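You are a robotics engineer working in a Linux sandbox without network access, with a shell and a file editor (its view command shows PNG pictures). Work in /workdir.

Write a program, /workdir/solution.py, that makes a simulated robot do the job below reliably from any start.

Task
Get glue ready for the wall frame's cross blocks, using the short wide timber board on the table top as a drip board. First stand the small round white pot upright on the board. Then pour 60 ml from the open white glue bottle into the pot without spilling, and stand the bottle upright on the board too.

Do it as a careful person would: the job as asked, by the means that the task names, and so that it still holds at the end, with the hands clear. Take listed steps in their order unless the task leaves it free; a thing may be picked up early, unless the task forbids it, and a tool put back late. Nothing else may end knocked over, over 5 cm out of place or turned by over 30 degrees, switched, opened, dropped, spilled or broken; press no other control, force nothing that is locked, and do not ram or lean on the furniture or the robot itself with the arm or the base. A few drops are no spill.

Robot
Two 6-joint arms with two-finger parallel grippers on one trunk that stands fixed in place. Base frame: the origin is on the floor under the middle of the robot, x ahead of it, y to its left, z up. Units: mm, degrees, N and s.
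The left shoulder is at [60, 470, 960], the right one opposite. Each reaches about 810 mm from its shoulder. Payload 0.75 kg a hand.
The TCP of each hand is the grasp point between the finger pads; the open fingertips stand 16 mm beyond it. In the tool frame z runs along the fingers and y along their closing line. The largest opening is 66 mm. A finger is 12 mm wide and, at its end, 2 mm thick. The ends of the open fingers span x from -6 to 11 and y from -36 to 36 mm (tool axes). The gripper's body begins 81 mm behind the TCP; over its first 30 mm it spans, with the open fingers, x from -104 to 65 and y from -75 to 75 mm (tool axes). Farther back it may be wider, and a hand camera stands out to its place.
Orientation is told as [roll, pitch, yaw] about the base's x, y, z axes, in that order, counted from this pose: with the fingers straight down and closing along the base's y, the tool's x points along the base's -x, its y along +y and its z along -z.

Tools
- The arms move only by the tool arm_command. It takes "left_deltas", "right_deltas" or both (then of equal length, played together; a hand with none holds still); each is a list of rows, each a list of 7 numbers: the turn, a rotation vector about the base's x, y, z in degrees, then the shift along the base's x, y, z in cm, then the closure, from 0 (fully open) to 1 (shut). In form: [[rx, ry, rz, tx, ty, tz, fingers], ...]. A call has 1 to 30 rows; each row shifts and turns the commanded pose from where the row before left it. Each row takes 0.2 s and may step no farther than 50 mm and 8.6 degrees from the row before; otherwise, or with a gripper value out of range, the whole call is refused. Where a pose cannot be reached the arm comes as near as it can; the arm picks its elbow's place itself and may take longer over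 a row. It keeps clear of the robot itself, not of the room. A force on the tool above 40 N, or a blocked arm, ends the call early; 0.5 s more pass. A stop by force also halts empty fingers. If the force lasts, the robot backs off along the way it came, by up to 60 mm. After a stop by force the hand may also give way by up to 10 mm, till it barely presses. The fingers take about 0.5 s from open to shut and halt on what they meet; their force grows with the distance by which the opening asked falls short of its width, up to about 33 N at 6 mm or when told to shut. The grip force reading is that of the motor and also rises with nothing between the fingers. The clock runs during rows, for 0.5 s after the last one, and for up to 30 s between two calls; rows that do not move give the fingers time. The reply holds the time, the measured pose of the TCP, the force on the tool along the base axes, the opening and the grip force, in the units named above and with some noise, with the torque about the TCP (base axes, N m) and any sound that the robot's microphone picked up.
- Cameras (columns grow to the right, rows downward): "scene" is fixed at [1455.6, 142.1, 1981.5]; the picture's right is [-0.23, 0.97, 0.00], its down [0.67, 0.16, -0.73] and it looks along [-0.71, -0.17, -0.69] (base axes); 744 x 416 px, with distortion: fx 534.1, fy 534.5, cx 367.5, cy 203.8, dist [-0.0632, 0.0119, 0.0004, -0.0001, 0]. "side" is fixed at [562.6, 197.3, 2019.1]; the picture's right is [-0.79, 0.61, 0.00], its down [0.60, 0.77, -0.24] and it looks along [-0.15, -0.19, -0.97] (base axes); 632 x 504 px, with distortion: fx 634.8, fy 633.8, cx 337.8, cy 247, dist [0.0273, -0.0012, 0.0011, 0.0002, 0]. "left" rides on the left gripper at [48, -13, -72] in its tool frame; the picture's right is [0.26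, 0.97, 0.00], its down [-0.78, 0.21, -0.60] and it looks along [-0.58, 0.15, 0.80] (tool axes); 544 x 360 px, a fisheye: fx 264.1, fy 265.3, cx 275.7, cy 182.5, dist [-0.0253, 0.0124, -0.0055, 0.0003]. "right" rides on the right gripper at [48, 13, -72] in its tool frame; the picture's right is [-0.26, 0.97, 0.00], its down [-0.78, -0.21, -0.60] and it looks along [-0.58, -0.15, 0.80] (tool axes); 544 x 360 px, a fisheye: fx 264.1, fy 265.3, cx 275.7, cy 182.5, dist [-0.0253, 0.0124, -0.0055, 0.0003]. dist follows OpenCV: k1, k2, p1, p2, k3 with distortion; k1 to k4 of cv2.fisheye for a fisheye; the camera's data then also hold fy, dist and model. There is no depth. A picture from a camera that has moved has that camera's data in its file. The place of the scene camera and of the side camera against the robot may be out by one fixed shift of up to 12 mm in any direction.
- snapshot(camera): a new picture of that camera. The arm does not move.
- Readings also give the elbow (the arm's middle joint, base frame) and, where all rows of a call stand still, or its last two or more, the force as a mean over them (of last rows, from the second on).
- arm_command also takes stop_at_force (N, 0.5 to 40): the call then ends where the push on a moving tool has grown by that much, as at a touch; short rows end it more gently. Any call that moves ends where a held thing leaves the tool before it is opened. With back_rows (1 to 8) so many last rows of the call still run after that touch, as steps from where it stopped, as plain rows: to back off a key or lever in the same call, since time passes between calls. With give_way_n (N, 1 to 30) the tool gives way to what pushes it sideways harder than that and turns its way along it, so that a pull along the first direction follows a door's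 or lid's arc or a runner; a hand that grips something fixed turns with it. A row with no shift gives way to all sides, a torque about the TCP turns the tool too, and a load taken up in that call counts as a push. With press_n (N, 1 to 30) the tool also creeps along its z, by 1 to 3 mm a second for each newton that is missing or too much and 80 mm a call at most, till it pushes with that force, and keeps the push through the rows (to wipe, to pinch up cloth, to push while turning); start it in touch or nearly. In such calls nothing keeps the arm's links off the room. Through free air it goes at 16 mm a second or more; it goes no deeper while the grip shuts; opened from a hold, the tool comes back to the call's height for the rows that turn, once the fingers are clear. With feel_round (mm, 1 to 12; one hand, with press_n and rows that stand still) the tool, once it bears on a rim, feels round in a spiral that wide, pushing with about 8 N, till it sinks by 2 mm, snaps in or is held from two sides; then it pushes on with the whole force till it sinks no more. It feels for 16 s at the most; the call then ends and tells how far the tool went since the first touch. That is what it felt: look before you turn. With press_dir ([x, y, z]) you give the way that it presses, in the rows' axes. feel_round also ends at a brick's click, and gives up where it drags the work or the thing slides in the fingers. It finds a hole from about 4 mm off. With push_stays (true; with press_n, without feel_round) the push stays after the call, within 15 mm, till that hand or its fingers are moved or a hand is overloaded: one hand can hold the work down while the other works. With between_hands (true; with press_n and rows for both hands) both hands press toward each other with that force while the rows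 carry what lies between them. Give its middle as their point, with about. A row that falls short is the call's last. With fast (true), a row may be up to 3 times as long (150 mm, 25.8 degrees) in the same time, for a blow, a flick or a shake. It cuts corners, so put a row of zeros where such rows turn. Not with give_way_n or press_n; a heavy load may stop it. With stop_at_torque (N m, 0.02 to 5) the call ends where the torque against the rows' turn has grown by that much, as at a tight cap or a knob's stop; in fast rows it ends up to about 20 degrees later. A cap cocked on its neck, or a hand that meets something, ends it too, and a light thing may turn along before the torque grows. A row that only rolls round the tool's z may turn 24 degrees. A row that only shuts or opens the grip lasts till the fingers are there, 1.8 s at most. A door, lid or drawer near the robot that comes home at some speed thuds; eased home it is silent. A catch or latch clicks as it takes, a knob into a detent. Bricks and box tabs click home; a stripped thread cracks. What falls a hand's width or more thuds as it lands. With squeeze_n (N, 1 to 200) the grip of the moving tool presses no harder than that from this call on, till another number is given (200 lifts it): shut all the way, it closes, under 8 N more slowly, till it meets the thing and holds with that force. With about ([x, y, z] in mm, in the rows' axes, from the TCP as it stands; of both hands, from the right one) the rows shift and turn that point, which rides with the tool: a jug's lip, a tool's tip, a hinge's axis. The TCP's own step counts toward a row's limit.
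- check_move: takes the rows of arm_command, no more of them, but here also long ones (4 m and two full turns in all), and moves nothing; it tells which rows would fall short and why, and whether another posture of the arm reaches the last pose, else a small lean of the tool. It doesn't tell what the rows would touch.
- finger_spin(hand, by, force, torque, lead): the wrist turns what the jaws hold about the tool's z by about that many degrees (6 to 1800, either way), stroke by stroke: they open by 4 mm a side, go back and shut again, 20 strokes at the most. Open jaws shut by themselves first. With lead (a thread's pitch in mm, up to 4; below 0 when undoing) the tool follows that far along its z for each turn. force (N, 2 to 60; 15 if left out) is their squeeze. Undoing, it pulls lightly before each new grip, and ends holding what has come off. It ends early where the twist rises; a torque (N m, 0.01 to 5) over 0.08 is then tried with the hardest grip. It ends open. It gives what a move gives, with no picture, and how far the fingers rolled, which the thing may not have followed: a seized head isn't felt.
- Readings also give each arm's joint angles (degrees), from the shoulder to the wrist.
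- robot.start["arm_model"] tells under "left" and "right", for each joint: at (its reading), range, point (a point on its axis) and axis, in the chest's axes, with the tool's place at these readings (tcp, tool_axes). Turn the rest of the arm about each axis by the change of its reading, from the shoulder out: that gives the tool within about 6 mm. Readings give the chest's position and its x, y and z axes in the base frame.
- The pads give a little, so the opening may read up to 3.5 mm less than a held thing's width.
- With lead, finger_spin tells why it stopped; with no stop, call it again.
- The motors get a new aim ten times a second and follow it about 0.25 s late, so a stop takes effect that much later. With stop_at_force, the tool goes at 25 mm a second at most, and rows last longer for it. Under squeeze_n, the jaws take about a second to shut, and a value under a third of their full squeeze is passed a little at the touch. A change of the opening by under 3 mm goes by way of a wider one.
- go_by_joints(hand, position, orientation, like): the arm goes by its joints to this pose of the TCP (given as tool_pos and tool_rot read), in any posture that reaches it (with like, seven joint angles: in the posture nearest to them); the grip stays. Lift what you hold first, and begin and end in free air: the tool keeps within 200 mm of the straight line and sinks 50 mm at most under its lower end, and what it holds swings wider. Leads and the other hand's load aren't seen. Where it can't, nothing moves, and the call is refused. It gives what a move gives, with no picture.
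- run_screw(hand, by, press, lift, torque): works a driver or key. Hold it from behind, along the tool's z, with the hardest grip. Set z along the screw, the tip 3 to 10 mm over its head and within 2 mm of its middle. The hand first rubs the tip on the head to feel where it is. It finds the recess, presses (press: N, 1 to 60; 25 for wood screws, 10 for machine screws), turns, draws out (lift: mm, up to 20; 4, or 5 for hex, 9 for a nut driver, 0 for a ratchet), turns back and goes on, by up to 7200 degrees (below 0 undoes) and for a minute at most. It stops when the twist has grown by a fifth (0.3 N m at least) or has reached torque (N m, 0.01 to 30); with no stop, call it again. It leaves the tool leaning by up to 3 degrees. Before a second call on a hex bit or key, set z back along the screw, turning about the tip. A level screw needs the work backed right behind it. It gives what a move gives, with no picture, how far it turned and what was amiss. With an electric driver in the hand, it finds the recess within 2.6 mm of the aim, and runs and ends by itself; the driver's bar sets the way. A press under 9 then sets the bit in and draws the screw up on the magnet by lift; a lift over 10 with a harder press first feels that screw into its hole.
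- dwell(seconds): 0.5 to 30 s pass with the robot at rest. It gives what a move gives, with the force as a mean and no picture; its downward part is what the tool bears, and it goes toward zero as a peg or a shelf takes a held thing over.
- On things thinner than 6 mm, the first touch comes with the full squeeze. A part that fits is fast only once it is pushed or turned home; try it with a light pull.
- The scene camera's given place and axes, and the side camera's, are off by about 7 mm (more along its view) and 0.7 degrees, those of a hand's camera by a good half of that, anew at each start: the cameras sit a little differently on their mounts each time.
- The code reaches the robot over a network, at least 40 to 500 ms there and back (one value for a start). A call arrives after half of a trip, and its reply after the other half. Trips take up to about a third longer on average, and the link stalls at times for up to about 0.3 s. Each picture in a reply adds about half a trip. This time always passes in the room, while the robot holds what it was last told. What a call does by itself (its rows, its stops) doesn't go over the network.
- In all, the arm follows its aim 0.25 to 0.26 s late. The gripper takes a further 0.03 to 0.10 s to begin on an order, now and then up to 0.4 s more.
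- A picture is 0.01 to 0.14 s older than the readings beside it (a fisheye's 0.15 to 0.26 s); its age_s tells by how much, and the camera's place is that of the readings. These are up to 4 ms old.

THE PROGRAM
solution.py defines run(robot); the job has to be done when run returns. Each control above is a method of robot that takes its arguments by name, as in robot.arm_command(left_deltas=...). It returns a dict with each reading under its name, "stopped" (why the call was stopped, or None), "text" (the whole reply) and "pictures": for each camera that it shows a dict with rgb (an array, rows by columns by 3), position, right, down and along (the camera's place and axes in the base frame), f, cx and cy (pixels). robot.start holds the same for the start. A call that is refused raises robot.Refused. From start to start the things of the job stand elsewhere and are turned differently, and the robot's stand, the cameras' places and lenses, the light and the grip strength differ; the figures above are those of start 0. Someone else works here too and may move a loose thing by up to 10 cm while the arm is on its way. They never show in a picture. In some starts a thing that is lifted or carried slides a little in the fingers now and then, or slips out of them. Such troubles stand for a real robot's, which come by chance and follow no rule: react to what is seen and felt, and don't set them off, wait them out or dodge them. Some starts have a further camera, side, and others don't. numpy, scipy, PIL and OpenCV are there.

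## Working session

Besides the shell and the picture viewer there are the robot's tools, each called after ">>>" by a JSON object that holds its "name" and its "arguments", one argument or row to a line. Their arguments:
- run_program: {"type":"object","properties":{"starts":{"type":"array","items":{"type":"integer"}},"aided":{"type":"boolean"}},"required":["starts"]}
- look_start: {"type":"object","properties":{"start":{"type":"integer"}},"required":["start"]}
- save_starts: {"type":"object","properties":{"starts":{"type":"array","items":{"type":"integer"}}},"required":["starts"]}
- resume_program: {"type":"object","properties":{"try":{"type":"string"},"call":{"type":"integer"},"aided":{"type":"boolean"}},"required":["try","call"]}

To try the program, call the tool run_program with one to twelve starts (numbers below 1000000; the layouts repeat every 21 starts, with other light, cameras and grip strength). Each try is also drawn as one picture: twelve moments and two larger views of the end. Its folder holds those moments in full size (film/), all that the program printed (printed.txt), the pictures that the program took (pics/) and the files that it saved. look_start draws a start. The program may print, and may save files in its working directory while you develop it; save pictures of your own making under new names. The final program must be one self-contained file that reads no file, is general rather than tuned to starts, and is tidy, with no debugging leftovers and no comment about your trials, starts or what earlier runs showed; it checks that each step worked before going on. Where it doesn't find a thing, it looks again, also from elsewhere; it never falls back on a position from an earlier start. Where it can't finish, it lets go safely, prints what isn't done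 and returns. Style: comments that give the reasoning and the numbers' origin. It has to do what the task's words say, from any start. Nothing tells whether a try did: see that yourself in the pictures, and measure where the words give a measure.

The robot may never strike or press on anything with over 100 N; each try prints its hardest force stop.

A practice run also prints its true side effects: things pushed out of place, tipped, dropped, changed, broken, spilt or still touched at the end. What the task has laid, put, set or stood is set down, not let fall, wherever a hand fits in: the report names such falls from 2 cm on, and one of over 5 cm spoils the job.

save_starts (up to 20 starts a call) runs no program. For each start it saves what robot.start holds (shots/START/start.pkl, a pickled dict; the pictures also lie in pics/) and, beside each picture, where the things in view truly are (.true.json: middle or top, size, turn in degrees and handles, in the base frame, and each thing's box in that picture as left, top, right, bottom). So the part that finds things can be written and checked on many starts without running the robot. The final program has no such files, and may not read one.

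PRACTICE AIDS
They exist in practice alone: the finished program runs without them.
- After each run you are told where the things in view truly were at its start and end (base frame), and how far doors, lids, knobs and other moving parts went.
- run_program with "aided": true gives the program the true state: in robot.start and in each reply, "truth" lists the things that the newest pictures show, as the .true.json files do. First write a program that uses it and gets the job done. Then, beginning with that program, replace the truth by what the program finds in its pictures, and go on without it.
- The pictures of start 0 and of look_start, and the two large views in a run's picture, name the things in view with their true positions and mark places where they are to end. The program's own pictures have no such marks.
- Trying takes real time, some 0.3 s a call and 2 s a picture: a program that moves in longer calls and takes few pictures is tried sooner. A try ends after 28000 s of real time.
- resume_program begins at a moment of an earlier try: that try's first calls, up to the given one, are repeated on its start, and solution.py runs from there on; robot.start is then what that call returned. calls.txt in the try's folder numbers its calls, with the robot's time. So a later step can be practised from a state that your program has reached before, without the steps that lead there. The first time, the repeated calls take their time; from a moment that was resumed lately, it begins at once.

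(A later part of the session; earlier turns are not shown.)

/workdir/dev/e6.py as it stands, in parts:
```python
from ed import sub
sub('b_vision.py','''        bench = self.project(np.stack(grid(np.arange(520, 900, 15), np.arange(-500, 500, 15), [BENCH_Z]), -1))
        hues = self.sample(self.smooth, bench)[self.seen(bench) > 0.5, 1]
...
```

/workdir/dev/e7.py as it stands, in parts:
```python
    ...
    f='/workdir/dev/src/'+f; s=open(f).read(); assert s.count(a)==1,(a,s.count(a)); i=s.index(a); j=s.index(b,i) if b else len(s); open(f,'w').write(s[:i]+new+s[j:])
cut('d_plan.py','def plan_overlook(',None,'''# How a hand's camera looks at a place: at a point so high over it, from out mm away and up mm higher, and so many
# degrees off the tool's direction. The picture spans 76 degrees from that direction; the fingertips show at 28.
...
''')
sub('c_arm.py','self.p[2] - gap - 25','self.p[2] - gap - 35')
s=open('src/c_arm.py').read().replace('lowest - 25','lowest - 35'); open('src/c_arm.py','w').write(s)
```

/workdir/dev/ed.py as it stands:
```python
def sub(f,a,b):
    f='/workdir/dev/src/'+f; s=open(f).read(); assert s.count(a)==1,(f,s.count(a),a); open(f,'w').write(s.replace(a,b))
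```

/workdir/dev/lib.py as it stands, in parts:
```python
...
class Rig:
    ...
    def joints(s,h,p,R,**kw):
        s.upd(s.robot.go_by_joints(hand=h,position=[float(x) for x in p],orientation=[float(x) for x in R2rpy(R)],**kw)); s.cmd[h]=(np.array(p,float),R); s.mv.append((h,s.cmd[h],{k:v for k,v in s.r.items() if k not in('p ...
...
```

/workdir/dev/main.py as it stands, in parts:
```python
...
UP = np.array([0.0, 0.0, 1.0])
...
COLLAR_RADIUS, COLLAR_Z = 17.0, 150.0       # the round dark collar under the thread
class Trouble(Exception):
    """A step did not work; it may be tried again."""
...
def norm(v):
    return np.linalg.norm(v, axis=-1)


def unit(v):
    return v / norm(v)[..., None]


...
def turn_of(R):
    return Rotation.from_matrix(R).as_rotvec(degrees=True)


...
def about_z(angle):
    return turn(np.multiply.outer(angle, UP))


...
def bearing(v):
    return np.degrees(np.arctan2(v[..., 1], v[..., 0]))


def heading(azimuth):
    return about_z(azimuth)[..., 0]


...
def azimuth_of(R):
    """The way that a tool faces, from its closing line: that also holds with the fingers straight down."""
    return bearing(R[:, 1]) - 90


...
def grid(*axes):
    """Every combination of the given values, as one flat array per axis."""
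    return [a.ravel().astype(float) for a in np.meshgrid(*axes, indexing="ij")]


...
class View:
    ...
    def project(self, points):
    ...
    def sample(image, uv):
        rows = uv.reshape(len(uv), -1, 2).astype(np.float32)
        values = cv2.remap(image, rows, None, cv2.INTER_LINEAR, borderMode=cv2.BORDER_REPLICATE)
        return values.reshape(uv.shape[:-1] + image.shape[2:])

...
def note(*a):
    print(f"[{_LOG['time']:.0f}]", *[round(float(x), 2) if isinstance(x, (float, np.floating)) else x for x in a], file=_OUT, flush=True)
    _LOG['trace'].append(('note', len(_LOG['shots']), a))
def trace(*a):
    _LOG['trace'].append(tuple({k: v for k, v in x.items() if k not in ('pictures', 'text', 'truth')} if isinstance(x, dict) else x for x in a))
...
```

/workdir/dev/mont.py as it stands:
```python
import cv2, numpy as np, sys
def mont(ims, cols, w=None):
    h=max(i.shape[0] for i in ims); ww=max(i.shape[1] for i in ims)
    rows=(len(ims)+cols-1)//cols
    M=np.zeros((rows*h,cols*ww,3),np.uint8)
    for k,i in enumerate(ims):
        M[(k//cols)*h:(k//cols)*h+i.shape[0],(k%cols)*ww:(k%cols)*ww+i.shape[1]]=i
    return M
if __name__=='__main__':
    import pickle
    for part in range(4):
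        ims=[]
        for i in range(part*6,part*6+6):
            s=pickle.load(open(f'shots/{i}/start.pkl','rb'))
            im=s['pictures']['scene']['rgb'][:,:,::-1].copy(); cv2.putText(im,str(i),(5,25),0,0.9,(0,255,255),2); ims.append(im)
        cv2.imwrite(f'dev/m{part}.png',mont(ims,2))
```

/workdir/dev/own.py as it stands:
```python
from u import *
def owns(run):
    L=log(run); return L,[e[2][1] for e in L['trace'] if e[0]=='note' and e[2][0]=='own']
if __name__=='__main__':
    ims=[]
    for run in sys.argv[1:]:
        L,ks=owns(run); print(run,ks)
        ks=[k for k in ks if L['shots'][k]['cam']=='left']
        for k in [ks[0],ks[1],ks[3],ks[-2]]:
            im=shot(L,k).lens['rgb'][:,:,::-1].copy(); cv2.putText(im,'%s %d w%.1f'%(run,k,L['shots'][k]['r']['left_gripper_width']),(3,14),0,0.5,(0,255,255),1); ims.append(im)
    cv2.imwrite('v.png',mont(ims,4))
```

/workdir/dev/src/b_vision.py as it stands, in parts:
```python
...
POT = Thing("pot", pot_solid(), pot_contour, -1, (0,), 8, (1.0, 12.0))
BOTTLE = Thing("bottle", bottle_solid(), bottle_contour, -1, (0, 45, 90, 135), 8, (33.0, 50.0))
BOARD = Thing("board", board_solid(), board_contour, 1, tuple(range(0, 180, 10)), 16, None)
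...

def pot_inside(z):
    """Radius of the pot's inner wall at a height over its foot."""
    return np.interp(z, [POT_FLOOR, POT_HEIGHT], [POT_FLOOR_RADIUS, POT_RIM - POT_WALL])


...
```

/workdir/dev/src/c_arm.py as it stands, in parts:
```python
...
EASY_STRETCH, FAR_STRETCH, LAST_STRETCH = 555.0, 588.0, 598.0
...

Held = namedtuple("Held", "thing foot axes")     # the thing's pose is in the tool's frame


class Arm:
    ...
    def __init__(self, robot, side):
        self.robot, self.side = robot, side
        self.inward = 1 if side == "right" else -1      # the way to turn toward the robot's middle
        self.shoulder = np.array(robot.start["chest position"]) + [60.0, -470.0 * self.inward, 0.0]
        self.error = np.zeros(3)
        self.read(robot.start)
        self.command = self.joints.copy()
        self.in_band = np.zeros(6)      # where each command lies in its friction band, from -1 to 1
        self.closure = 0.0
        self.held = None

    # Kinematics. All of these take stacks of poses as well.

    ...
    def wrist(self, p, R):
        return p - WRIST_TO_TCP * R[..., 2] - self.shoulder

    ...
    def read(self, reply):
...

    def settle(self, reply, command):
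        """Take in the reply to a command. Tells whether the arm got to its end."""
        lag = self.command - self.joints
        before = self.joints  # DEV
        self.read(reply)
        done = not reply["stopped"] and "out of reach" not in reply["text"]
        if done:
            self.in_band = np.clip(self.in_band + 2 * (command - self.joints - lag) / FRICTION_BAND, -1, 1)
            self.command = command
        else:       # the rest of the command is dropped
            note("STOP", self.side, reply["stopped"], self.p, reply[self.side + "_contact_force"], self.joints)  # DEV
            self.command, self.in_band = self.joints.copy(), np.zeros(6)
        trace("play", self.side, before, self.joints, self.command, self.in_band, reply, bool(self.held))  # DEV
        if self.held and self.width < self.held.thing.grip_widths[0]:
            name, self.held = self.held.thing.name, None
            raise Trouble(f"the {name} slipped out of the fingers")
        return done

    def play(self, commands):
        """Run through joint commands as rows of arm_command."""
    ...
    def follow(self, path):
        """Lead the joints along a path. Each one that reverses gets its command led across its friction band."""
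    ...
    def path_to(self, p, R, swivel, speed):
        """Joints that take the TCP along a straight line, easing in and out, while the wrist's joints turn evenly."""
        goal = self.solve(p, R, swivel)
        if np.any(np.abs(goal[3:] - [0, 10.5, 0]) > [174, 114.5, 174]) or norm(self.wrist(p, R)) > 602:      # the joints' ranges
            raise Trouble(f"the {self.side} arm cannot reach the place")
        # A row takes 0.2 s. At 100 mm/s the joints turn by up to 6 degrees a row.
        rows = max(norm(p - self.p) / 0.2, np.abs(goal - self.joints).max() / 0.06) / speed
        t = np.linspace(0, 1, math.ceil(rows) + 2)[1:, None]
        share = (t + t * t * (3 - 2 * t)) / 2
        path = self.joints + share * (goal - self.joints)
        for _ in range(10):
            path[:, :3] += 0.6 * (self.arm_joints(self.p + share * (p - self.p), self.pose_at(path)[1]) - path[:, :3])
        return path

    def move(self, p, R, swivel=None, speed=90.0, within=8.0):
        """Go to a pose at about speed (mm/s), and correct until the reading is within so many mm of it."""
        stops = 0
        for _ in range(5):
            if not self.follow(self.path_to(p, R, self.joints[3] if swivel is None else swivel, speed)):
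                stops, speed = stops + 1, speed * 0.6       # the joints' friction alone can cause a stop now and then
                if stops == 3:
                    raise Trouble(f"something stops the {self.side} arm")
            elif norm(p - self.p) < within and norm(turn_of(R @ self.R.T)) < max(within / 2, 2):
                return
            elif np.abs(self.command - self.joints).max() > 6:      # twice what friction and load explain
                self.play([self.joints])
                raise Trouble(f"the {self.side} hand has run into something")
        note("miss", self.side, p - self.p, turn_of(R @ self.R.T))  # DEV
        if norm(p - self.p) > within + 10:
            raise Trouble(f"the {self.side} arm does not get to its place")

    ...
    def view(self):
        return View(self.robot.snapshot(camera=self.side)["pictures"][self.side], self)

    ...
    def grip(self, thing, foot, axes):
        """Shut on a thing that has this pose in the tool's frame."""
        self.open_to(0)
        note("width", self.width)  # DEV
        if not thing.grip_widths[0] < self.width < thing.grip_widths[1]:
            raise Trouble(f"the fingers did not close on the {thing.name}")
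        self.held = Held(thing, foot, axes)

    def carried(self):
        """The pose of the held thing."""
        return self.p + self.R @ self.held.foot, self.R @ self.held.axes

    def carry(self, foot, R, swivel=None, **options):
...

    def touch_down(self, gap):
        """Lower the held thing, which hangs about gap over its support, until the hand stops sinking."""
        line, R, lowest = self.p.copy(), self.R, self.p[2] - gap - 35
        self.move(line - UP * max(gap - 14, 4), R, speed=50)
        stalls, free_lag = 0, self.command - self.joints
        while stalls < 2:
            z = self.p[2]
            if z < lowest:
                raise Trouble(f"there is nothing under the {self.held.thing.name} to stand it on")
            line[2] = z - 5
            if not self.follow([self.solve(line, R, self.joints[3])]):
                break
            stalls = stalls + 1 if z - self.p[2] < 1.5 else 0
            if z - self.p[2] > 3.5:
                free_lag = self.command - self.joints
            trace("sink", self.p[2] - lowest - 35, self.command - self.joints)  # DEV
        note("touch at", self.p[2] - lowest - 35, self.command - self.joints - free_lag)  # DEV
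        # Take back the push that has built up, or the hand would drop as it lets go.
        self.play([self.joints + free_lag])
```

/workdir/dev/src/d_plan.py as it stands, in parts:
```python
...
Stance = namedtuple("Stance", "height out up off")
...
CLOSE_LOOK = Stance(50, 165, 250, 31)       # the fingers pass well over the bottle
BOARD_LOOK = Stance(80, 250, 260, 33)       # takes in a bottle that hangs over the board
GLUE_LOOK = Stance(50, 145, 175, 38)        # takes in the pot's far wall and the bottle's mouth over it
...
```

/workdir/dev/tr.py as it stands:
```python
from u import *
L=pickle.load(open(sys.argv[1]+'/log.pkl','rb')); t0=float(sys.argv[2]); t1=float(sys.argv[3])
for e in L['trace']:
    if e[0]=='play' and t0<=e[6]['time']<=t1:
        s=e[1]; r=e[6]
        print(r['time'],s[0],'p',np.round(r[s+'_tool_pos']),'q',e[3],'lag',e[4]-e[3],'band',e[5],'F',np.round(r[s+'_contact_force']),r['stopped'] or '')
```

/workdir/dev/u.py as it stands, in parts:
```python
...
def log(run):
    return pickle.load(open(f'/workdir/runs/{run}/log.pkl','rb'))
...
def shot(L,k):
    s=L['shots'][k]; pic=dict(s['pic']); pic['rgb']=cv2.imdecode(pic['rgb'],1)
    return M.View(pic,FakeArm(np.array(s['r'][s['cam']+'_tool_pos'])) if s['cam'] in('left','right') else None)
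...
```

```bash
cd /workdir/dev; cat hook.py; cat u.py; cat > o2.py <<'E'
from own import *
ims=[]
for run in ['022_start3','022_start19','022_start15','022_start1']:
    L,ks=owns(run); ks=[k for k in ks if L['shots'][k]['cam']=='left']
    k=ks[1]
    im=shot(L,k).lens['rgb'][:,:,::-1].copy(); im=cv2.resize(im,None,fx=1.4,fy=1.4); cv2.putText(im,'%s %d'%(run,k),(3,14),0,0.5,(0,255,255),1); ims.append(im)
cv2.imwrite('v.png',mont(ims,2))
E
python3 o2.py
```

```text
# ---- development only
import pickle as _pk, sys as _sys
np.set_printoptions(precision=1, suppress=True, linewidth=200)
_LOG = dict(shots=[], trace=[], truth={}, time=0.0)
_OUT = _sys.stdout
def note(*a):
    print(f"[{_LOG['time']:.0f}]", *[round(float(x), 2) if isinstance(x, (float, np.floating)) else x for x in a], file=_OUT, flush=True)
    _LOG['trace'].append(('note', len(_LOG['shots']), a))
def trace(*a):
    _LOG['trace'].append(tuple({k: v for k, v in x.items() if k not in ('pictures', 'text', 'truth')} if isinstance(x, dict) else x for x in a))
def true(thing):
    t = _LOG['truth'].get({'pot': 'glue pot', 'bottle': 'glue bottle', 'board': 'dusty timber offcut'}[thing.name])
    if not t: return np.zeros(3), 0.0, 0.0
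    return np.array([*t['centre'][:2], t['foot_top_z'][0]]), t['yaw'], t['tilt']
def judge(tag, thing, view, f, pivot=None):
    p, yaw, tilt = true(thing)
    _LOG['trace'].append(('fit', len(_LOG['shots']) - 1, tag, thing.name, view.pivot, view.eye, view.axes, tuple(f), pivot))
    note(tag, thing.name, '#%d' % (len(_LOG['shots']) - 1), 'q', f.quality, 'err', f.foot - p, 'yaw', '' if thing is POT else wrap(bearing(f.axes[:, 0]) - yaw, 180.), 'tilt', turn_of(f.tilt)[:2])
class _Proxy:
    def __init__(s, robot):
        s.r = robot; s.start = robot.start; s.Refused = robot.Refused; s.take(robot.start); s.last = robot.start
    def take(s, r):
        for t in r.get('truth', []): _LOG['truth'][t['name']] = t
        if 'time' in r: _LOG['time'] = r['time']; s.last = r
        for c, p in r.get('pictures', {}).items():
            q = dict(p); q['rgb'] = cv2.imencode('.png', p['rgb'])[1]
            _LOG['shots'].append(dict(cam=c, pic=q, truth=dict(_LOG['truth']), r={k: v for k, v in s.last.items() if k not in ('pictures', 'text', 'truth', 'arm_model')}))
        extra = [l for l in r.get('text', '').split('\n') if not l.startswith(('left_', 'right_', 'chest', 'time', 'stop')) and l and 'joints allow' not in l] if 'time' in r else []
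        if extra: note('TEXT', extra)
        return r
    def __getattr__(s, name):
        return lambda **kw: s.take(getattr(s.r, name)(**kw))
if 'run' in globals():
    _run = run
    def run(robot):
        global _OUT
        _OUT = open('notes.txt', 'w')
        try: _run(_Proxy(robot))
        except Trouble as t: print('TROUBLE', t); note('TROUBLE', str(t))
        finally: _pk.dump(_LOG, open('log.pkl', 'wb'))
import sys; sys.path.insert(0,'/workdir/dev')
import main as M, cv2, numpy as np, pickle, json, glob, time
from mont import mont
np.set_printoptions(precision=1,suppress=True,linewidth=200)
COL=[(255,0,0),(0,255,255),(0,255,0),(0,0,255),(255,0,255)]
NAME={'pot':'glue pot','bottle':'glue bottle','board':'dusty timber offcut'}
TH={'pot':M.POT,'bottle':M.BOTTLE,'board':M.BOARD}
def truth(i):
    th={}
    for f in glob.glob(f'/workdir/shots/{i}/pics/*.true.json'):
        for t in json.load(open(f))['things']: th[t['name']]=t
    return th
def start(i): return pickle.load(open(f'/workdir/shots/{i}/start.pkl','rb'))
def tp(t): return np.array([t['centre'][0],t['centre'][1],t['foot_top_z'][0]]),M.about_z(t['yaw'])
def overlay(view,items,size=400,txt='',pad=12,dots=True):
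    uvs=[M.contour_pixels(view,sh,p,R) for sh,p,R in items]
    uv=np.vstack([u[1] for u in uvs]); lo=np.maximum(uv.min(0)-pad,0); hi=np.minimum(uv.max(0)+pad,view.size); c=(lo+hi)/2; k=size/max((hi-lo).max(),20)
    A=np.array([[k,0,size/2-k*c[0]],[0,k,size/2-k*c[1]]])
    im=cv2.warpAffine(view.lens['rgb'][:,:,::-1].copy(),A,(size,size),flags=cv2.INTER_CUBIC)
    for _,u,n,kinds in uvs if dots else []:
        for a,b,kd in zip(u,n,kinds):
            a=np.clip(A@[*a,1],-999,2999); cv2.circle(im,(int(a[0]*16),int(a[1]*16)),16,COL[kd],-1,cv2.LINE_AA,4)
    cv2.putText(im,txt,(3,14),0,0.5,(0,255,255),1,cv2.LINE_AA)
    return im
def log(run):
    return pickle.load(open(f'/workdir/runs/{run}/log.pkl','rb'))
class FakeArm:
    def __init__(s,p): s.p=p; s.error=np.zeros(3); s.tilt=np.eye(3); s.levelled=False
def shot(L,k):
    s=L['shots'][k]; pic=dict(s['pic']); pic['rgb']=cv2.imdecode(pic['rgb'],1)
    return M.View(pic,FakeArm(np.array(s['r'][s['cam']+'_tool_pos'])) if s['cam'] in('left','right') else None)
def fits(L,k):
    return [(e[2],e[3],e[4],e[5],e[6],M.Fit(*e[7])) for e in L['trace'] if e[0]=='fit' and e[1]==k]
def drawn(L,k,size=400,full=False,dots=True):
    v=shot(L,k); im=v.lens['rgb'][:,:,::-1].copy(); UV=[]
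    for e in L['trace']:
        if e[0]=='fit' and e[1]==k:
            v.pivot,v.eye,v.axes=e[4:7]; F=M.Fit(*e[7]); pv=e[8] if len(e)>8 and e[8] is not None else v.pivot
            _,uv,n,kinds=M.contour_pixels(v,TH[e[3]],pv+F.tilt@(F.foot-pv),F.tilt@F.axes); UV.append((uv,kinds))
    if full or not UV: A=np.array([[size/im.shape[0],0,0],[0,size/im.shape[0],0.]]); W=int(size*im.shape[1]/im.shape[0])
    else:
        uv=np.clip(UV[-1][0],0,v.size); lo=uv.min(0)-25; hi=uv.max(0)+25; c=(lo+hi)/2; s=size/(hi-lo).max(); A=np.array([[s,0,size/2-s*c[0]],[0,s,size/2-s*c[1]]]); W=size
    im=cv2.warpAffine(im,A,(W,size),flags=cv2.INTER_CUBIC)
    for uv,kinds in UV if dots else []:
        for a,kd in zip(uv,kinds):
            a=np.clip(A@[*a,1],-999,2999); cv2.circle(im,(int(a[0]*16),int(a[1]*16)),14,COL[kd],-1,cv2.LINE_AA,4)
    cv2.putText(im,str(k),(3,14),0,0.5,(0,255,255),1,cv2.LINE_AA)
    return im
```

View /workdir/dev/v.png

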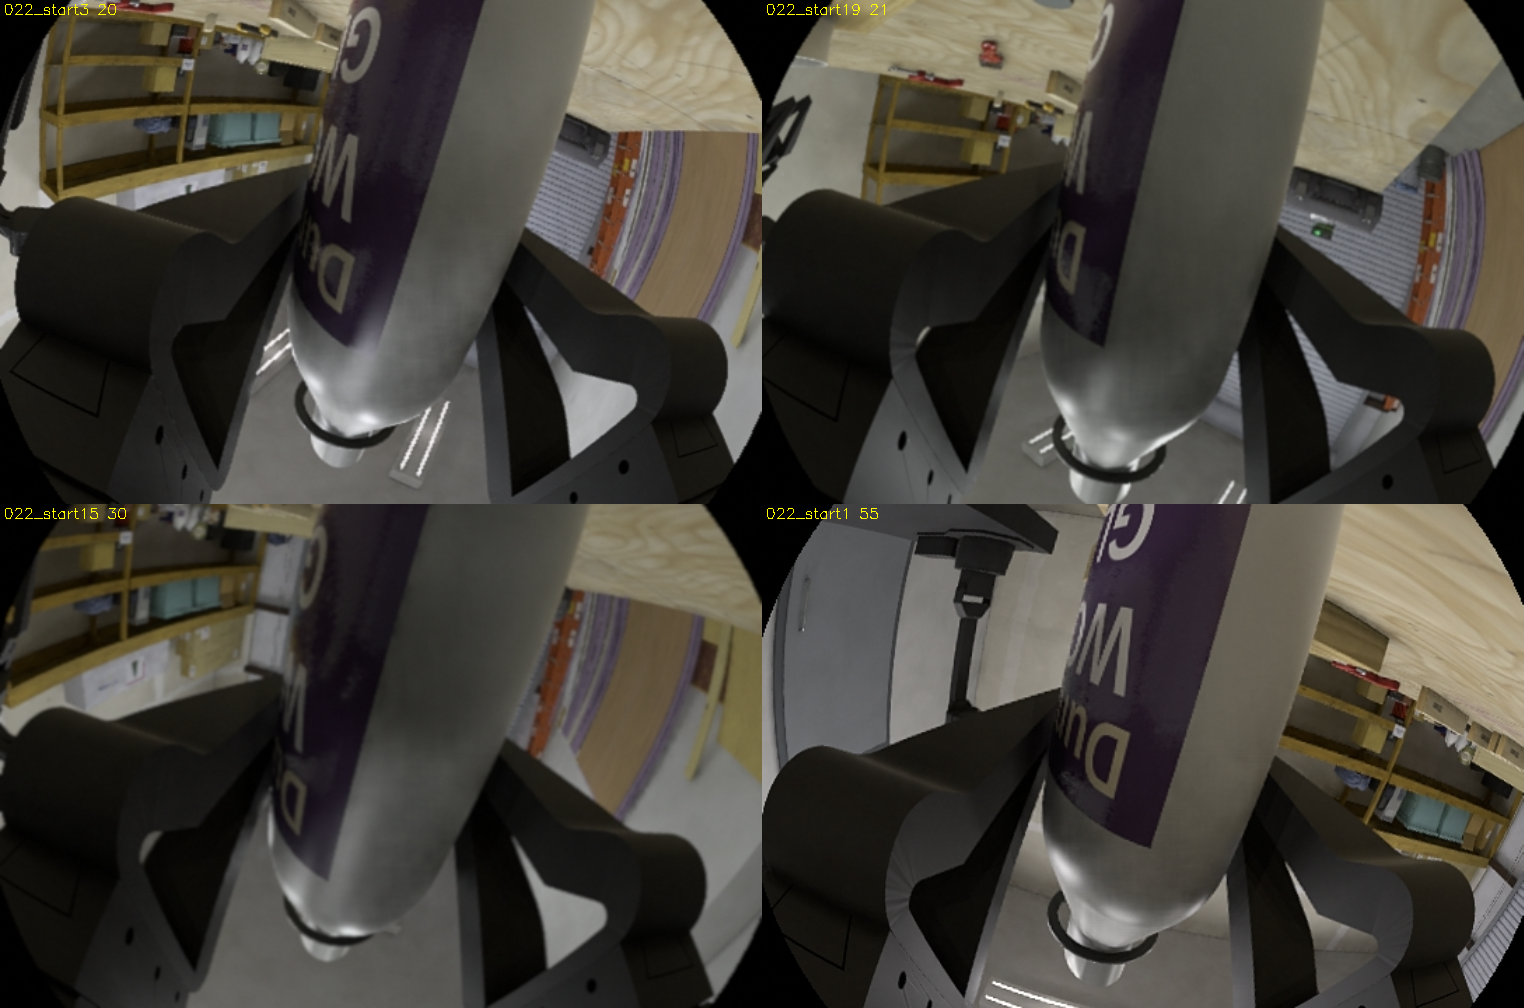

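```bash
cd /workdir/dev; cat > o3.py <<'E'
from own import *
from scipy.spatial.transform import Rotation
def collar_drop(view, foot, axes):
    toward = M.bearing((view.eye - foot) @ axes)
    out = M.heading(toward + np.linspace(-60, 60, 21))
    drops, aside = M.grid(np.arange(-20.0, 70), np.arange(-8, 9))
    ring = M.COLLAR_RADIUS*out + M.UP*(M.COLLAR_Z - drops)[:,None,None] + aside[:,None,None]*M.heading(toward+90)
    # across the ring
    across = M.unit(np.cross(np.cross(M.UP,out), ring - (view.eye-foot)@axes))
    here,a,b = (view.sample(view.smooth, view.project(foot + (ring + k*across) @ axes.T))[...,0] for k in (0,3,-3))
    dip = np.maximum(np.minimum(a,b)-here,0)
    score = np.mean(dip/(dip+0.3),1)
    return drops,aside,score
if __name__=='__main__':
  for run in sys.argv[1:]:
    L=log(run); held=None
    for e in L['trace']:
        if e[0]=='note' and e[2][0]=='own':
            k=e[2][1]; s=L['shots'][k]
            if s['cam']!='left': continue
            r=s['r']; p=np.array(r['left_tool_pos']); R=Rotation.from_euler('xyz',r['left_tool_rot'],degrees=True).as_matrix()@M.FINGERS_DOWN
            if len(e[2])>2:
                f=e[2][2]; up=M.unit(-f*np.array([1,0,1])); 
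                # axis: vertical at grip
                ax=R.T@M.about_z(M.azimuth_of(R)); held=(f,ax)
            v=shot(L,k); t=time.time(); d,a,sc=collar_drop(v,p+R@held[0],R@held[1]); t=time.time()-t
            i=sc.argmax(); far=np.abs(d-d[i])>6; j=np.where(far,sc,0).argmax()
            print(run,k,'w %.1f'%r['left_gripper_width'],'drop',d[i],'aside',a[i],'score %.2f'%sc[i],'second %.2f at %d'%(sc[j],d[j]),'t %.3f'%t, 'grip' if len(e[2])>2 else '')
E
python3 o3.py 022_start3 022_start19 022_start15 022_start1
```

```text
022_start3 19 w 41.1 drop 1.0 aside 8.0 score 0.76 second 0.27 at 42 t 0.014 grip
022_start3 20 w 41.1 drop 1.0 aside 8.0 score 0.76 second 0.26 at 41 t 0.014 
022_start3 23 w 41.1 drop 1.0 aside 8.0 score 0.72 second 0.25 at 42 t 0.013 
022_start3 25 w 40.6 drop 1.0 aside 8.0 score 0.75 second 0.24 at 43 t 0.013 
022_start3 27 w 40.5 drop 1.0 aside 8.0 score 0.73 second 0.27 at 43 t 0.015 
022_start3 37 w 40.7 drop 4.0 aside 8.0 score 0.79 second 0.28 at 44 t 0.016 
022_start3 43 w 40.7 drop 4.0 aside 7.0 score 0.81 second 0.22 at 46 t 0.013 
022_start19 20 w 41.9 drop 0.0 aside 0.0 score 0.79 second 0.23 at 43 t 0.013 grip
022_start19 21 w 41.4 drop -1.0 aside 1.0 score 0.80 second 0.24 at 43 t 0.015 
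022_start19 23 w 41.4 drop 0.0 aside 1.0 score 0.80 second 0.25 at 44 t 0.043 
022_start19 25 w 41.4 drop -1.0 aside 1.0 score 0.74 second 0.22 at 42 t 0.014 
022_start19 27 w 41.4 drop -1.0 aside 2.0 score 0.77 second 0.23 at 43 t 0.014 
022_start19 39 w 41.4 drop -1.0 aside 2.0 score 0.78 second 0.27 at 42 t 0.015 
022_start19 45 w 41.5 drop -1.0 aside 0.0 score 0.80 second 0.23 at 43 t 0.015 
022_start15 29 w 40.4 drop -15.0 aside -4.0 score 0.70 second 0.22 at -8 t 0.013 grip
022_start15 30 w 40.4 drop -16.0 aside -4.0 score 0.72 second 0.23 at -9 t 0.012 
022_start15 33 w 40.4 drop -15.0 aside -4.0 score 0.71 second 0.23 at -8 t 0.012 
022_start15 35 w 40.4 drop -16.0 aside -2.0 score 0.71 second 0.25 at 31 t 0.013 
022_start15 37 w 40.4 drop -16.0 aside -2.0 score 0.65 second 0.25 at 31 t 0.013 
022_start15 39 w 40.4 drop -16.0 aside -2.0 score 0.69 second 0.26 at 31 t 0.016 
022_start15 48 w 40.4 drop -17.0 aside 0.0 score 0.67 second 0.19 at 27 t 0.014 
022_start15 53 w 40.4 drop -16.0 aside -4.0 score 0.71 second 0.24 at -9 t 0.019 
022_start15 69 w 41.1 drop -3.0 aside -1.0 score 0.81 second 0.28 at 41 t 0.018 grip
022_start15 70 w 41.1 drop -3.0 aside -2.0 score 0.81 second 0.28 at 41 t 0.019 
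022_start15 71 w 41.1 drop -4.0 aside -2.0 score 0.80 second 0.27 at 40 t 0.019 
022_start15 79 w 41.0 drop -18.0 aside -2.0 score 0.81 second 0.24 at 31 t 0.019 
022_start1 20 w 44.4 drop 10.0 aside 3.0 score 0.68 second 0.27 at 46 t 0.017 grip
022_start1 55 w 42.1 drop 11.0 aside 4.0 score 0.65 second 0.21 at 48 t 0.015 grip
022_start1 56 w 42.1 drop 11.0 aside 3.0 score 0.68 second 0.17 at 48 t 0.013 
022_start1 59 w 41.5 drop 11.0 aside 4.0 score 0.68 second 0.17 at 54 t 0.013 
022_start1 61 w 41.2 drop 9.0 aside 4.0 score 0.66 second 0.22 at 16 t 0.013 
022_start1 63 w 41.2 drop 10.0 aside 4.0 score 0.70 second 0.18 at 50 t 0.015 
022_start1 74 w 40.8 drop 11.0 aside 3.0 score 0.69 second 0.24 at 50 t 0.013 
022_start1 80 w 40.7 drop 11.0 aside 3.0 score 0.70 second 0.24 at 50 t 0.013 
```

```bash
cd /workdir/dev; cp -r src src_bak5; cat > lagstat.py <<'E'
from u import *
import os
rows=[];W=[]
for run in sorted(os.listdir('../runs')):
    if run[:3]<'018' or not os.path.exists(f'../runs/{run}/log.pkl'): continue
    L=log(run); A=[]
    for e in L['trace']:
        if e[0]=='play':
            lag=e[4]-e[3]; A.append(lag); 
            if not e[7]: W.append(e[6][e[1]+'_gripper_width'])
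    if not A: continue
    A=np.array(A); print(run,len(A),'min',A.min(0),'max',A.max(0),'q1 95/99',np.percentile(A[:,1],[90,97]))
W=np.array(W); print(np.sort(W[W<12]))
E
python3 lagstat.py; grep -h "width" ../runs/02*/notes.txt | awk '{print $3}' | sort -n | tr '\n' ' '
```

```text
018_start0 110 min [-0.4 -3.2 -2.3 -2.5 -0.7 -1.5] max [0.9 3.4 1.2 0.8 1.  1.4] q1 95/99 [0.4 1.2]
018_start1 139 min [-0.5 -3.6 -2.  -2.1 -1.  -1.7] max [0.5 0.6 0.7 2.2 1.  2. ] q1 95/99 [0.1 0.2]
018_start2 117 min [-0.5 -3.  -1.4 -7.2 -1.  -5.4] max [0.6 0.5 0.6 5.3 0.8 6.7] q1 95/99 [0.1 0.3]
019_start0 86 min [-0.4 -3.2 -1.3 -1.2 -0.8 -2.8] max [0.3 0.2 1.  3.  0.8 1.1] q1 95/99 [-0.   0.1]
019_start2 128 min [-0.6 -3.  -1.7 -0.9 -1.  -1.7] max [0.7 0.2 1.  2.3 1.  1.1] q1 95/99 [-0.2  0.1]
019_start5 99 min [-0.4 -3.5 -1.6 -1.5 -0.8 -1.8] max [0.5 0.4 0.4 1.9 0.8 1.7] q1 95/99 [-0.1  0.1]
019_start9 111 min [-0.3 -3.5 -1.8 -1.  -0.9 -1.3] max [0.3 0.1 0.7 1.5 0.6 2.1] q1 95/99 [-0.   0.1]
020_start13 99 min [-0.4 -3.4 -1.8 -3.7 -0.9 -3.6] max [0.3 0.4 0.9 3.8 0.6 3.3] q1 95/99 [-0.1  0.1]
020_start14 80 min [-0.3 -3.8 -2.  -0.8 -0.7 -2.1] max [0.4 0.2 0.6 2.2 1.1 1.1] q1 95/99 [-0.1  0.1]
020_start15 104 min [-0.3 -3.2 -1.3 -1.  -0.9 -2.9] max [0.9 0.5 0.8 2.8 0.9 1.1] q1 95/99 [0.1 0.3]
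020_start2 83 min [-0.4 -3.  -1.5 -0.6 -0.8 -1.3] max [0.3 0.6 0.4 1.6 0.7 0.9] q1 95/99 [-0.   0.1]
020_start6 104 min [-0.8 -3.8 -2.2 -2.4 -1.  -2.6] max [0.4 0.9 1.  2.6 1.2 2.7] q1 95/99 [0.1 0.3]
020_start9 87 min [-0.3 -3.9 -1.8 -3.6 -0.8 -4.8] max [0.3 0.3 1.  4.6 0.8 3.5] q1 95/99 [-0.2  0. ]
021_start12 83 min [-0.5 -3.3 -1.5 -1.9 -1.  -1.2] max [0.3 0.4 0.9 1.4 0.9 2. ] q1 95/99 [-0.1  0.1]
021_start15 178 min [-0.3 -4.  -2.4 -1.6 -1.1 -1.2] max [0.7 0.7 0.8 1.7 0.7 2. ] q1 95/99 [-0.2  0.2]
021_start18 82 min [-0.6 -3.8 -1.4 -1.3 -0.8 -1.7] max [0.6 0.5 0.8 1.8 0.7 1.5] q1 95/99 [-0.1  0.1]
021_start19 96 min [-0.4 -2.9 -1.6 -2.4 -0.7 -2.8] max [0.5 0.3 0.5 2.8 0.9 2.6] q1 95/99 [-0.1  0.1]
021_start20 84 min [-0.4 -3.1 -1.6 -1.6 -0.8 -1.6] max [0.4 0.2 0.5 2.2 0.7 1.9] q1 95/99 [-0.1  0.1]
021_start3 128 min [-0.6 -3.6 -2.4 -3.3 -0.9 -2.5] max [0.4 0.5 0.8 2.9 0.6 3. ] q1 95/99 [0.1 0.3]
021_start4 86 min [-0.3 -2.9 -1.4 -0.7 -0.9 -1.4] max [0.7 0.9 0.8 1.5 0.9 1. ] q1 95/99 [-0.1  0.1]
021_start7 84 min [-0.4 -3.2 -1.9 -2.2 -1.  -1.7] max [0.4 0.7 0.6 1.8 1.  2.8] q1 95/99 [0.1 0.4]
022_start1 159 min [-0.5 -3.9 -1.9 -2.2 -0.8 -2.7] max [0.3 0.4 0.7 3.1 1.  2.1] q1 95/99 [0.  0.2]
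022_start15 150 min [-0.5 -3.9 -1.8 -2.5 -1.8 -1.1] max [0.5 6.4 1.7 1.4 0.8 1.5] q1 95/99 [1.4 4.3]
022_start19 90 min [-0.4 -3.  -2.1 -1.4 -0.8 -2.7] max [0.3 0.5 0.6 2.8 0.8 1.9] q1 95/99 [-0.1  0.1]
022_start3 93 min [-0.5 -3.5 -1.6 -2.5 -1.  -2.8] max [0.8 0.3 0.7 2.8 0.7 2.3] q1 95/99 [-0.   0.2]
[2.7 3.1 3.5 4.3 4.5 4.5 4.7 4.8 4.8 4.8 4.8 4.9 4.9 5.1 5.1 5.1 5.2 5.2 5.3 5.4 5.6 5.7 5.7 5.7 9.9]
2.7 3.1 3.5 4.3 4.5 4.5 4.7 4.8 4.8 4.9 4.9 5.1 5.1 5.2 5.2 5.3 5.4 5.6 40.1 40.2 40.3 40.4 40.5 40.6 40.8 40.8 41.0 41.0 41.1 41.1 41.1 41.4 41.5 41.9 42.0 42.1 43.0 44.4 
```

```bash
cd /workdir/dev; cat > e8.py <<'E'
from ed import sub
# vision
sub('b_vision.py','''def pot_inside(z):''','''def collar_drop(view, foot, axes):
    """By how much the collar of a held bottle shows too low for this pose, in the holding hand's own view; or None."""
    eye = (view.eye - foot) @ axes
    out = heading(bearing(eye) + np.linspace(-60, 60, 21))
    drops, aside = grid(np.arange(-24, 75), np.arange(-12, 13))
    ring = COLLAR_RADIUS * out + (np.outer(COLLAR_Z - drops, UP) + np.outer(aside, heading(bearing(eye) + 90)))[:, None]
    across = unit(np.cross(np.cross(UP, out), ring - eye))
    # The collar is a dark band about 3 mm wide. It scores 0.65 and more, the label's letters under 0.3.
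    here, a, b = (view.sample(view.smooth, view.project(foot + (ring + k * across) @ axes.T))[..., 0] for k in (0, 3, -3))
    dip = np.maximum(np.minimum(a, b) - here, 0)
    score = np.mean(dip / (dip + 0.3), 1)
    note("collar", drops[score.argmax()], aside[score.argmax()], score.max())  # DEV
    return drops[score.argmax()] if score.max() > 0.45 else None


def pot_inside(z):''')
sub('b_vision.py','''(0, 45, 90, 135), 8, (33.0, 50.0))''','''(0, 45, 90, 135), 8, (38.0, 50.0))''')
# arm
sub('c_arm.py','''        self.closure = 0.0
        self.held = None
''','''        self.closure = 0.0
        self.held = self.seat = None    # the held thing as last seen, and as it sat when it was gripped
        self.slid = 0.0                 # how far it has slid down since
''')
sub('c_arm.py','''        if self.held and self.width < self.held.thing.grip_widths[0]:
''','''        if self.held and self.width < 1:
''')
sub('c_arm.py','''        if np.any(np.abs(goal[3:] - [0, 10.5, 0]) > [174, 114.5, 174]) or norm(self.wrist(p, R)) > 602:      # the joints' ranges
            raise Trouble(f"the {self.side} arm cannot reach the place")
''','''        goal[3:] = np.clip(goal[3:], [-174, -104, -174], [174, 125, 174])       # the wrist's ranges
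        if norm(self.wrist(p, R)) > LAST_STRETCH + 4:
            raise Trouble(f"the {self.side} arm cannot reach the place")
''')
sub('c_arm.py','''        stops = 0
        for _ in range(5):
            if not self.follow(''','''        stops, free_lag = 0, self.lag()
        for _ in range(5):
            if not self.follow(''')
sub('c_arm.py','''            elif np.abs(self.command - self.joints).max() > 6:      # twice what friction and load explain
                self.play([self.joints])
                raise Trouble(f"the {self.side} hand has run into something")
        note("miss", self.side, p - self.p, turn_of(R @ self.R.T))  # DEV
        if norm(p - self.p) > within + 10:
''','''            elif np.abs(self.lag()).max() > 6 or self.lag()[1] > 1.8:       # twice what friction and load explain
                self.ease(free_lag)
                raise Trouble(f"the {self.side} hand has run into something")
        note("miss", self.side, p - self.p, turn_of(R @ self.R.T))  # DEV
        if norm(p - self.p) > within + 10 or norm(turn_of(R @ self.R.T)) > within / 2 + 8:
''')
sub('c_arm.py','''    def settle(self, reply, command):
        """Take in the reply to a command. Tells whether the arm got to its end."""
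        lag = self.command - self.joints
''','''    def lag(self):
        return self.command - self.joints

    def ease(self, free_lag):
        """Take back a push that has built up. In free air, weight keeps the upper arm from lying above its command."""
        self.play([self.joints + np.minimum(free_lag, [3, 0, 3, 3, 3, 3])])

    def settle(self, reply, command):
        """Take in the reply to a command. Tells whether the arm got to its end."""
        lag = self.lag()
''')
sub('c_arm.py','''        self.held = Held(thing, foot, axes)

    def carried(self):
        """The pose of the held thing."""
        return self.p + self.R @ self.held.foot, self.R @ self.held.axes
''','''        self.held = self.seat = Held(thing, foot, axes)
        self.slid = 0.0
        if thing is BOTTLE:
            self.seat = self.held.lowered(collar_drop(self.view(), *self.carried()) or 0.0)

    def carried(self):
        """The pose of the held thing."""
        return self.p + self.R @ self.held.foot, self.R @ self.held.axes

    def follow_slide(self):
        """Follow up a slide of the held bottle. The hand's own camera tells that to about 3 mm."""
        slid = collar_drop(self.view(), self.p + self.R @ self.seat.foot, self.R @ self.seat.axes)
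        if slid is not None and abs(slid - self.slid) > 4:
            self.held, self.slid = self.held.lowered(slid - self.slid), slid

    def holds_badly(self):
        """Whether the fingers have got near the bottle's shoulder, 24 mm over the grip, where it would slip out."""
        return self.held.thing is BOTTLE and (abs(self.slid) > 14 or self.width < BOTTLE.grip_widths[0])

    def check_hold(self):
        self.follow_slide()
        if self.holds_badly():
            raise Trouble("the bottle has slid in the fingers")
''')
s=open('src/c_arm.py').read()
i=s.index('    def touch_down(self, gap):')
s=s[:i]+'''    def touch_down(self, gap, sure):
        """Lower the held thing, which hangs about gap over its support, until the hand stops sinking.

        It goes the part of the way that is sure to be free at once, and then in steps of 5 mm.
        """
        line, R, lowest = self.p.copy(), self.R, self.p[2] - gap - 35
        step, stalls, free_lag = max(sure, 5), 0, self.lag()
        while stalls < 2:
            z = self.p[2]
            if z < lowest:
                raise Trouble(f"there is nothing under the {self.held.thing.name} to stand it on")
            line[2] = z - step
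            if not self.follow(self.path_to(line, R, self.joints[3], 50)):
                break
            stalls = stalls + 1 if z - self.p[2] < 1.5 else 0
            if z - self.p[2] > step - 1.5:
                free_lag = self.lag()
            trace("sink", self.p[2] - lowest - 35, self.command - self.joints)  # DEV
            step = 5
        note("touch at", self.p[2] - lowest - 35, self.command - self.joints, free_lag)  # DEV
        self.ease(free_lag)     # or the hand would drop as it lets go


'''
open('src/c_arm.py','w').write(s)
sub('c_arm.py','''Held = namedtuple("Held", "thing foot axes")     # the thing's pose is in the tool's frame
''','''
class Held(namedtuple("Held", "thing foot axes")):
    """A thing in the fingers, with its pose in the tool's frame."""

    def lowered(self, by):
        return self._replace(foot=self.foot - by * self.axes[:, 2])
''')
sub('d_plan.py','Stance(80, 250, 260, 33)  ','Stance(80, 280, 290, 33)  ')
E
python3 e8.py; tail -5 src/c_arm.py; head -5 src/d_plan.py; grep -n "slipped" -B3 -A6 ../runs/022_start1/notes.txt | cut -c1-170; python3 tr.py ../runs/022_start1 95 125 | cut -c1-220 | tail -20
```

```text
            step = 5
        note("touch at", self.p[2] - lowest - 35, self.command - self.joints, free_lag)  # DEV
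        self.ease(free_lag)     # or the hand would drop as it lets go


# ---------------------------------------------------------------- planning

# The gripper's body as given, and the wrist behind it, as points in the tool's frame.
HAND = np.vstack([np.stack(grid(np.linspace(-104, 65, 7), np.linspace(-75, 75, 7), (-81, -111)), -1),
                  oval(45.0, -160.0, 8), oval(45.0, -200.0, 8)])
33-[136] update bottle #19 q 0.37 err [ 3.4 -6.9 -0. ] yaw -3.82 tilt [ 2.9 -2.1]
34-[141] width 44.4
35-[141] own 20 [94.9  0.  23.2]
36:[144] TROUBLE the bottle slipped out of the fingers
37-[169] located board [ 5.  -6.7  0. ] [0.38, 0.38, 0.62, 0.62]
38-[169] located pot [ 5.1 -7.3  0. ] [0.83, 0.83, 0.83, 0.82]
39-[169] located bottle [ 4.5 -7.7  0. ] [0.15, 0.32]
40-[184] inspect [0.49, 0.48, 0.47] board #23 q 0.49 err [ -6.9  17.6 -21.3] yaw 4.02 tilt [0.5 1. ]
41-[184] aim [-19.1 -28.9  21.5]
42-[188] inspect [0.41, 0.41] board #24 q 0.51 err [-6.9 -0.7 -3.1] yaw 2.99 tilt [ 0.3 -1.1]
104.3 l p [ 465.  317. 1112.] q [ -4.4  -1.3 102.9 -61.5  43.7 -98.8] lag [-0.2 -1.7 -0.1 -0.  -0.3 -0.2] band [-1.  -0.4  0.6  0.4 -0.9 -0.6] F [ 9.  1. -0.] 
120.8 l p [ 461.  318. 1174.] q [  -4.3   -3.3   93.   -52.6   50.1 -111.4] lag [-0.3 -1.5 -1.1  0.2  0.1 -0.8] band [-1.  -0.2 -1.   1.   0.2 -1. ] F [ 1. -1. -8.] 
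123.5 l p [ 472.  317. 1180.] q [ -19.3   -9.9  105.   -12.7   10.6 -105.7] lag [-0.1 -1.3 -0.1  0.8 -0.4 -0.4] band [ 0.7 -0.   1.   1.  -1.  -0. ] F [12. -2.  6.] 
124.7 l p [ 483.  318. 1174.] q [ -19.6   -7.9  111.     3.6   -7.1 -101. ] lag [ 0.2 -0.   0.2  3.1 -0.7 -2.7] band [ 1.  1.  1.  1. -1. -1.] F [ 1. -1.  7.] 
```

```bash
cd /workdir/dev; python3 - <<'E'
from u import *
for run,t0,t1 in (('022_start1',136,152),('021_start3',100,135)):
    L=log(run)
    for e in L['trace']:
        if e[0]=='play' and t0<e[6]['time']<t1 and e[1]=='left': print(run,e[6]['time'],e[6]['left_tool_pos'],e[6]['left_gripper_width'],e[6]['left_finger_force'],e[6]['stopped'],e[7])
E
grep -n "STOP" ../runs/022_start1/notes.txt ../runs/021_start3/notes.txt | cut -c1-200
```

```text
022_start1 136.5 [531.0, 272.7, 992.1] 66.0 0.1 None False
022_start1 139.7 [523.4, 211.5, 993.6] 66.0 0.0 None False
022_start1 141.4 [523.3, 211.1, 993.6] 44.4 33.0 None False
022_start1 144.3 [522.4, 211.7, 1058.9] 19.2 33.2 None True
022_start1 145.6 [522.3, 211.2, 1062.7] 66.0 0.1 None False
022_start1 147.9 [531.1, 284.7, 1074.3] 66.0 0.0 None False
022_start1 149.6 [516.2, 284.2, 1171.5] 66.0 0.2 None False
021_start3 100.6 [480.0, 231.4, 1170.1] 65.7 0.1 None False
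021_start3 102.3 [480.0, 232.5, 1115.0] 65.7 0.1 None False
021_start3 105.6 [481.1, 231.6, 993.2] 65.7 0.1 None False
021_start3 108.8 [534.4, 207.0, 988.4] 65.7 0.1 None False
021_start3 110.0 [535.3, 206.0, 989.6] 65.7 0.1 None False
021_start3 113.3 [591.5, 180.6, 989.9] 65.7 0.1 None False
021_start3 115.3 [592.3, 180.3, 989.8] 41.0 29.3 None False
021_start3 118.0 [592.9, 180.1, 1046.3] 36.5 29.0 None True
021_start3 130.8 [595.3, 152.6, 1052.2] 36.5 29.8 None True
021_start3 132.5 [600.8, 100.2, 1062.4] 36.2 28.5 None True
```

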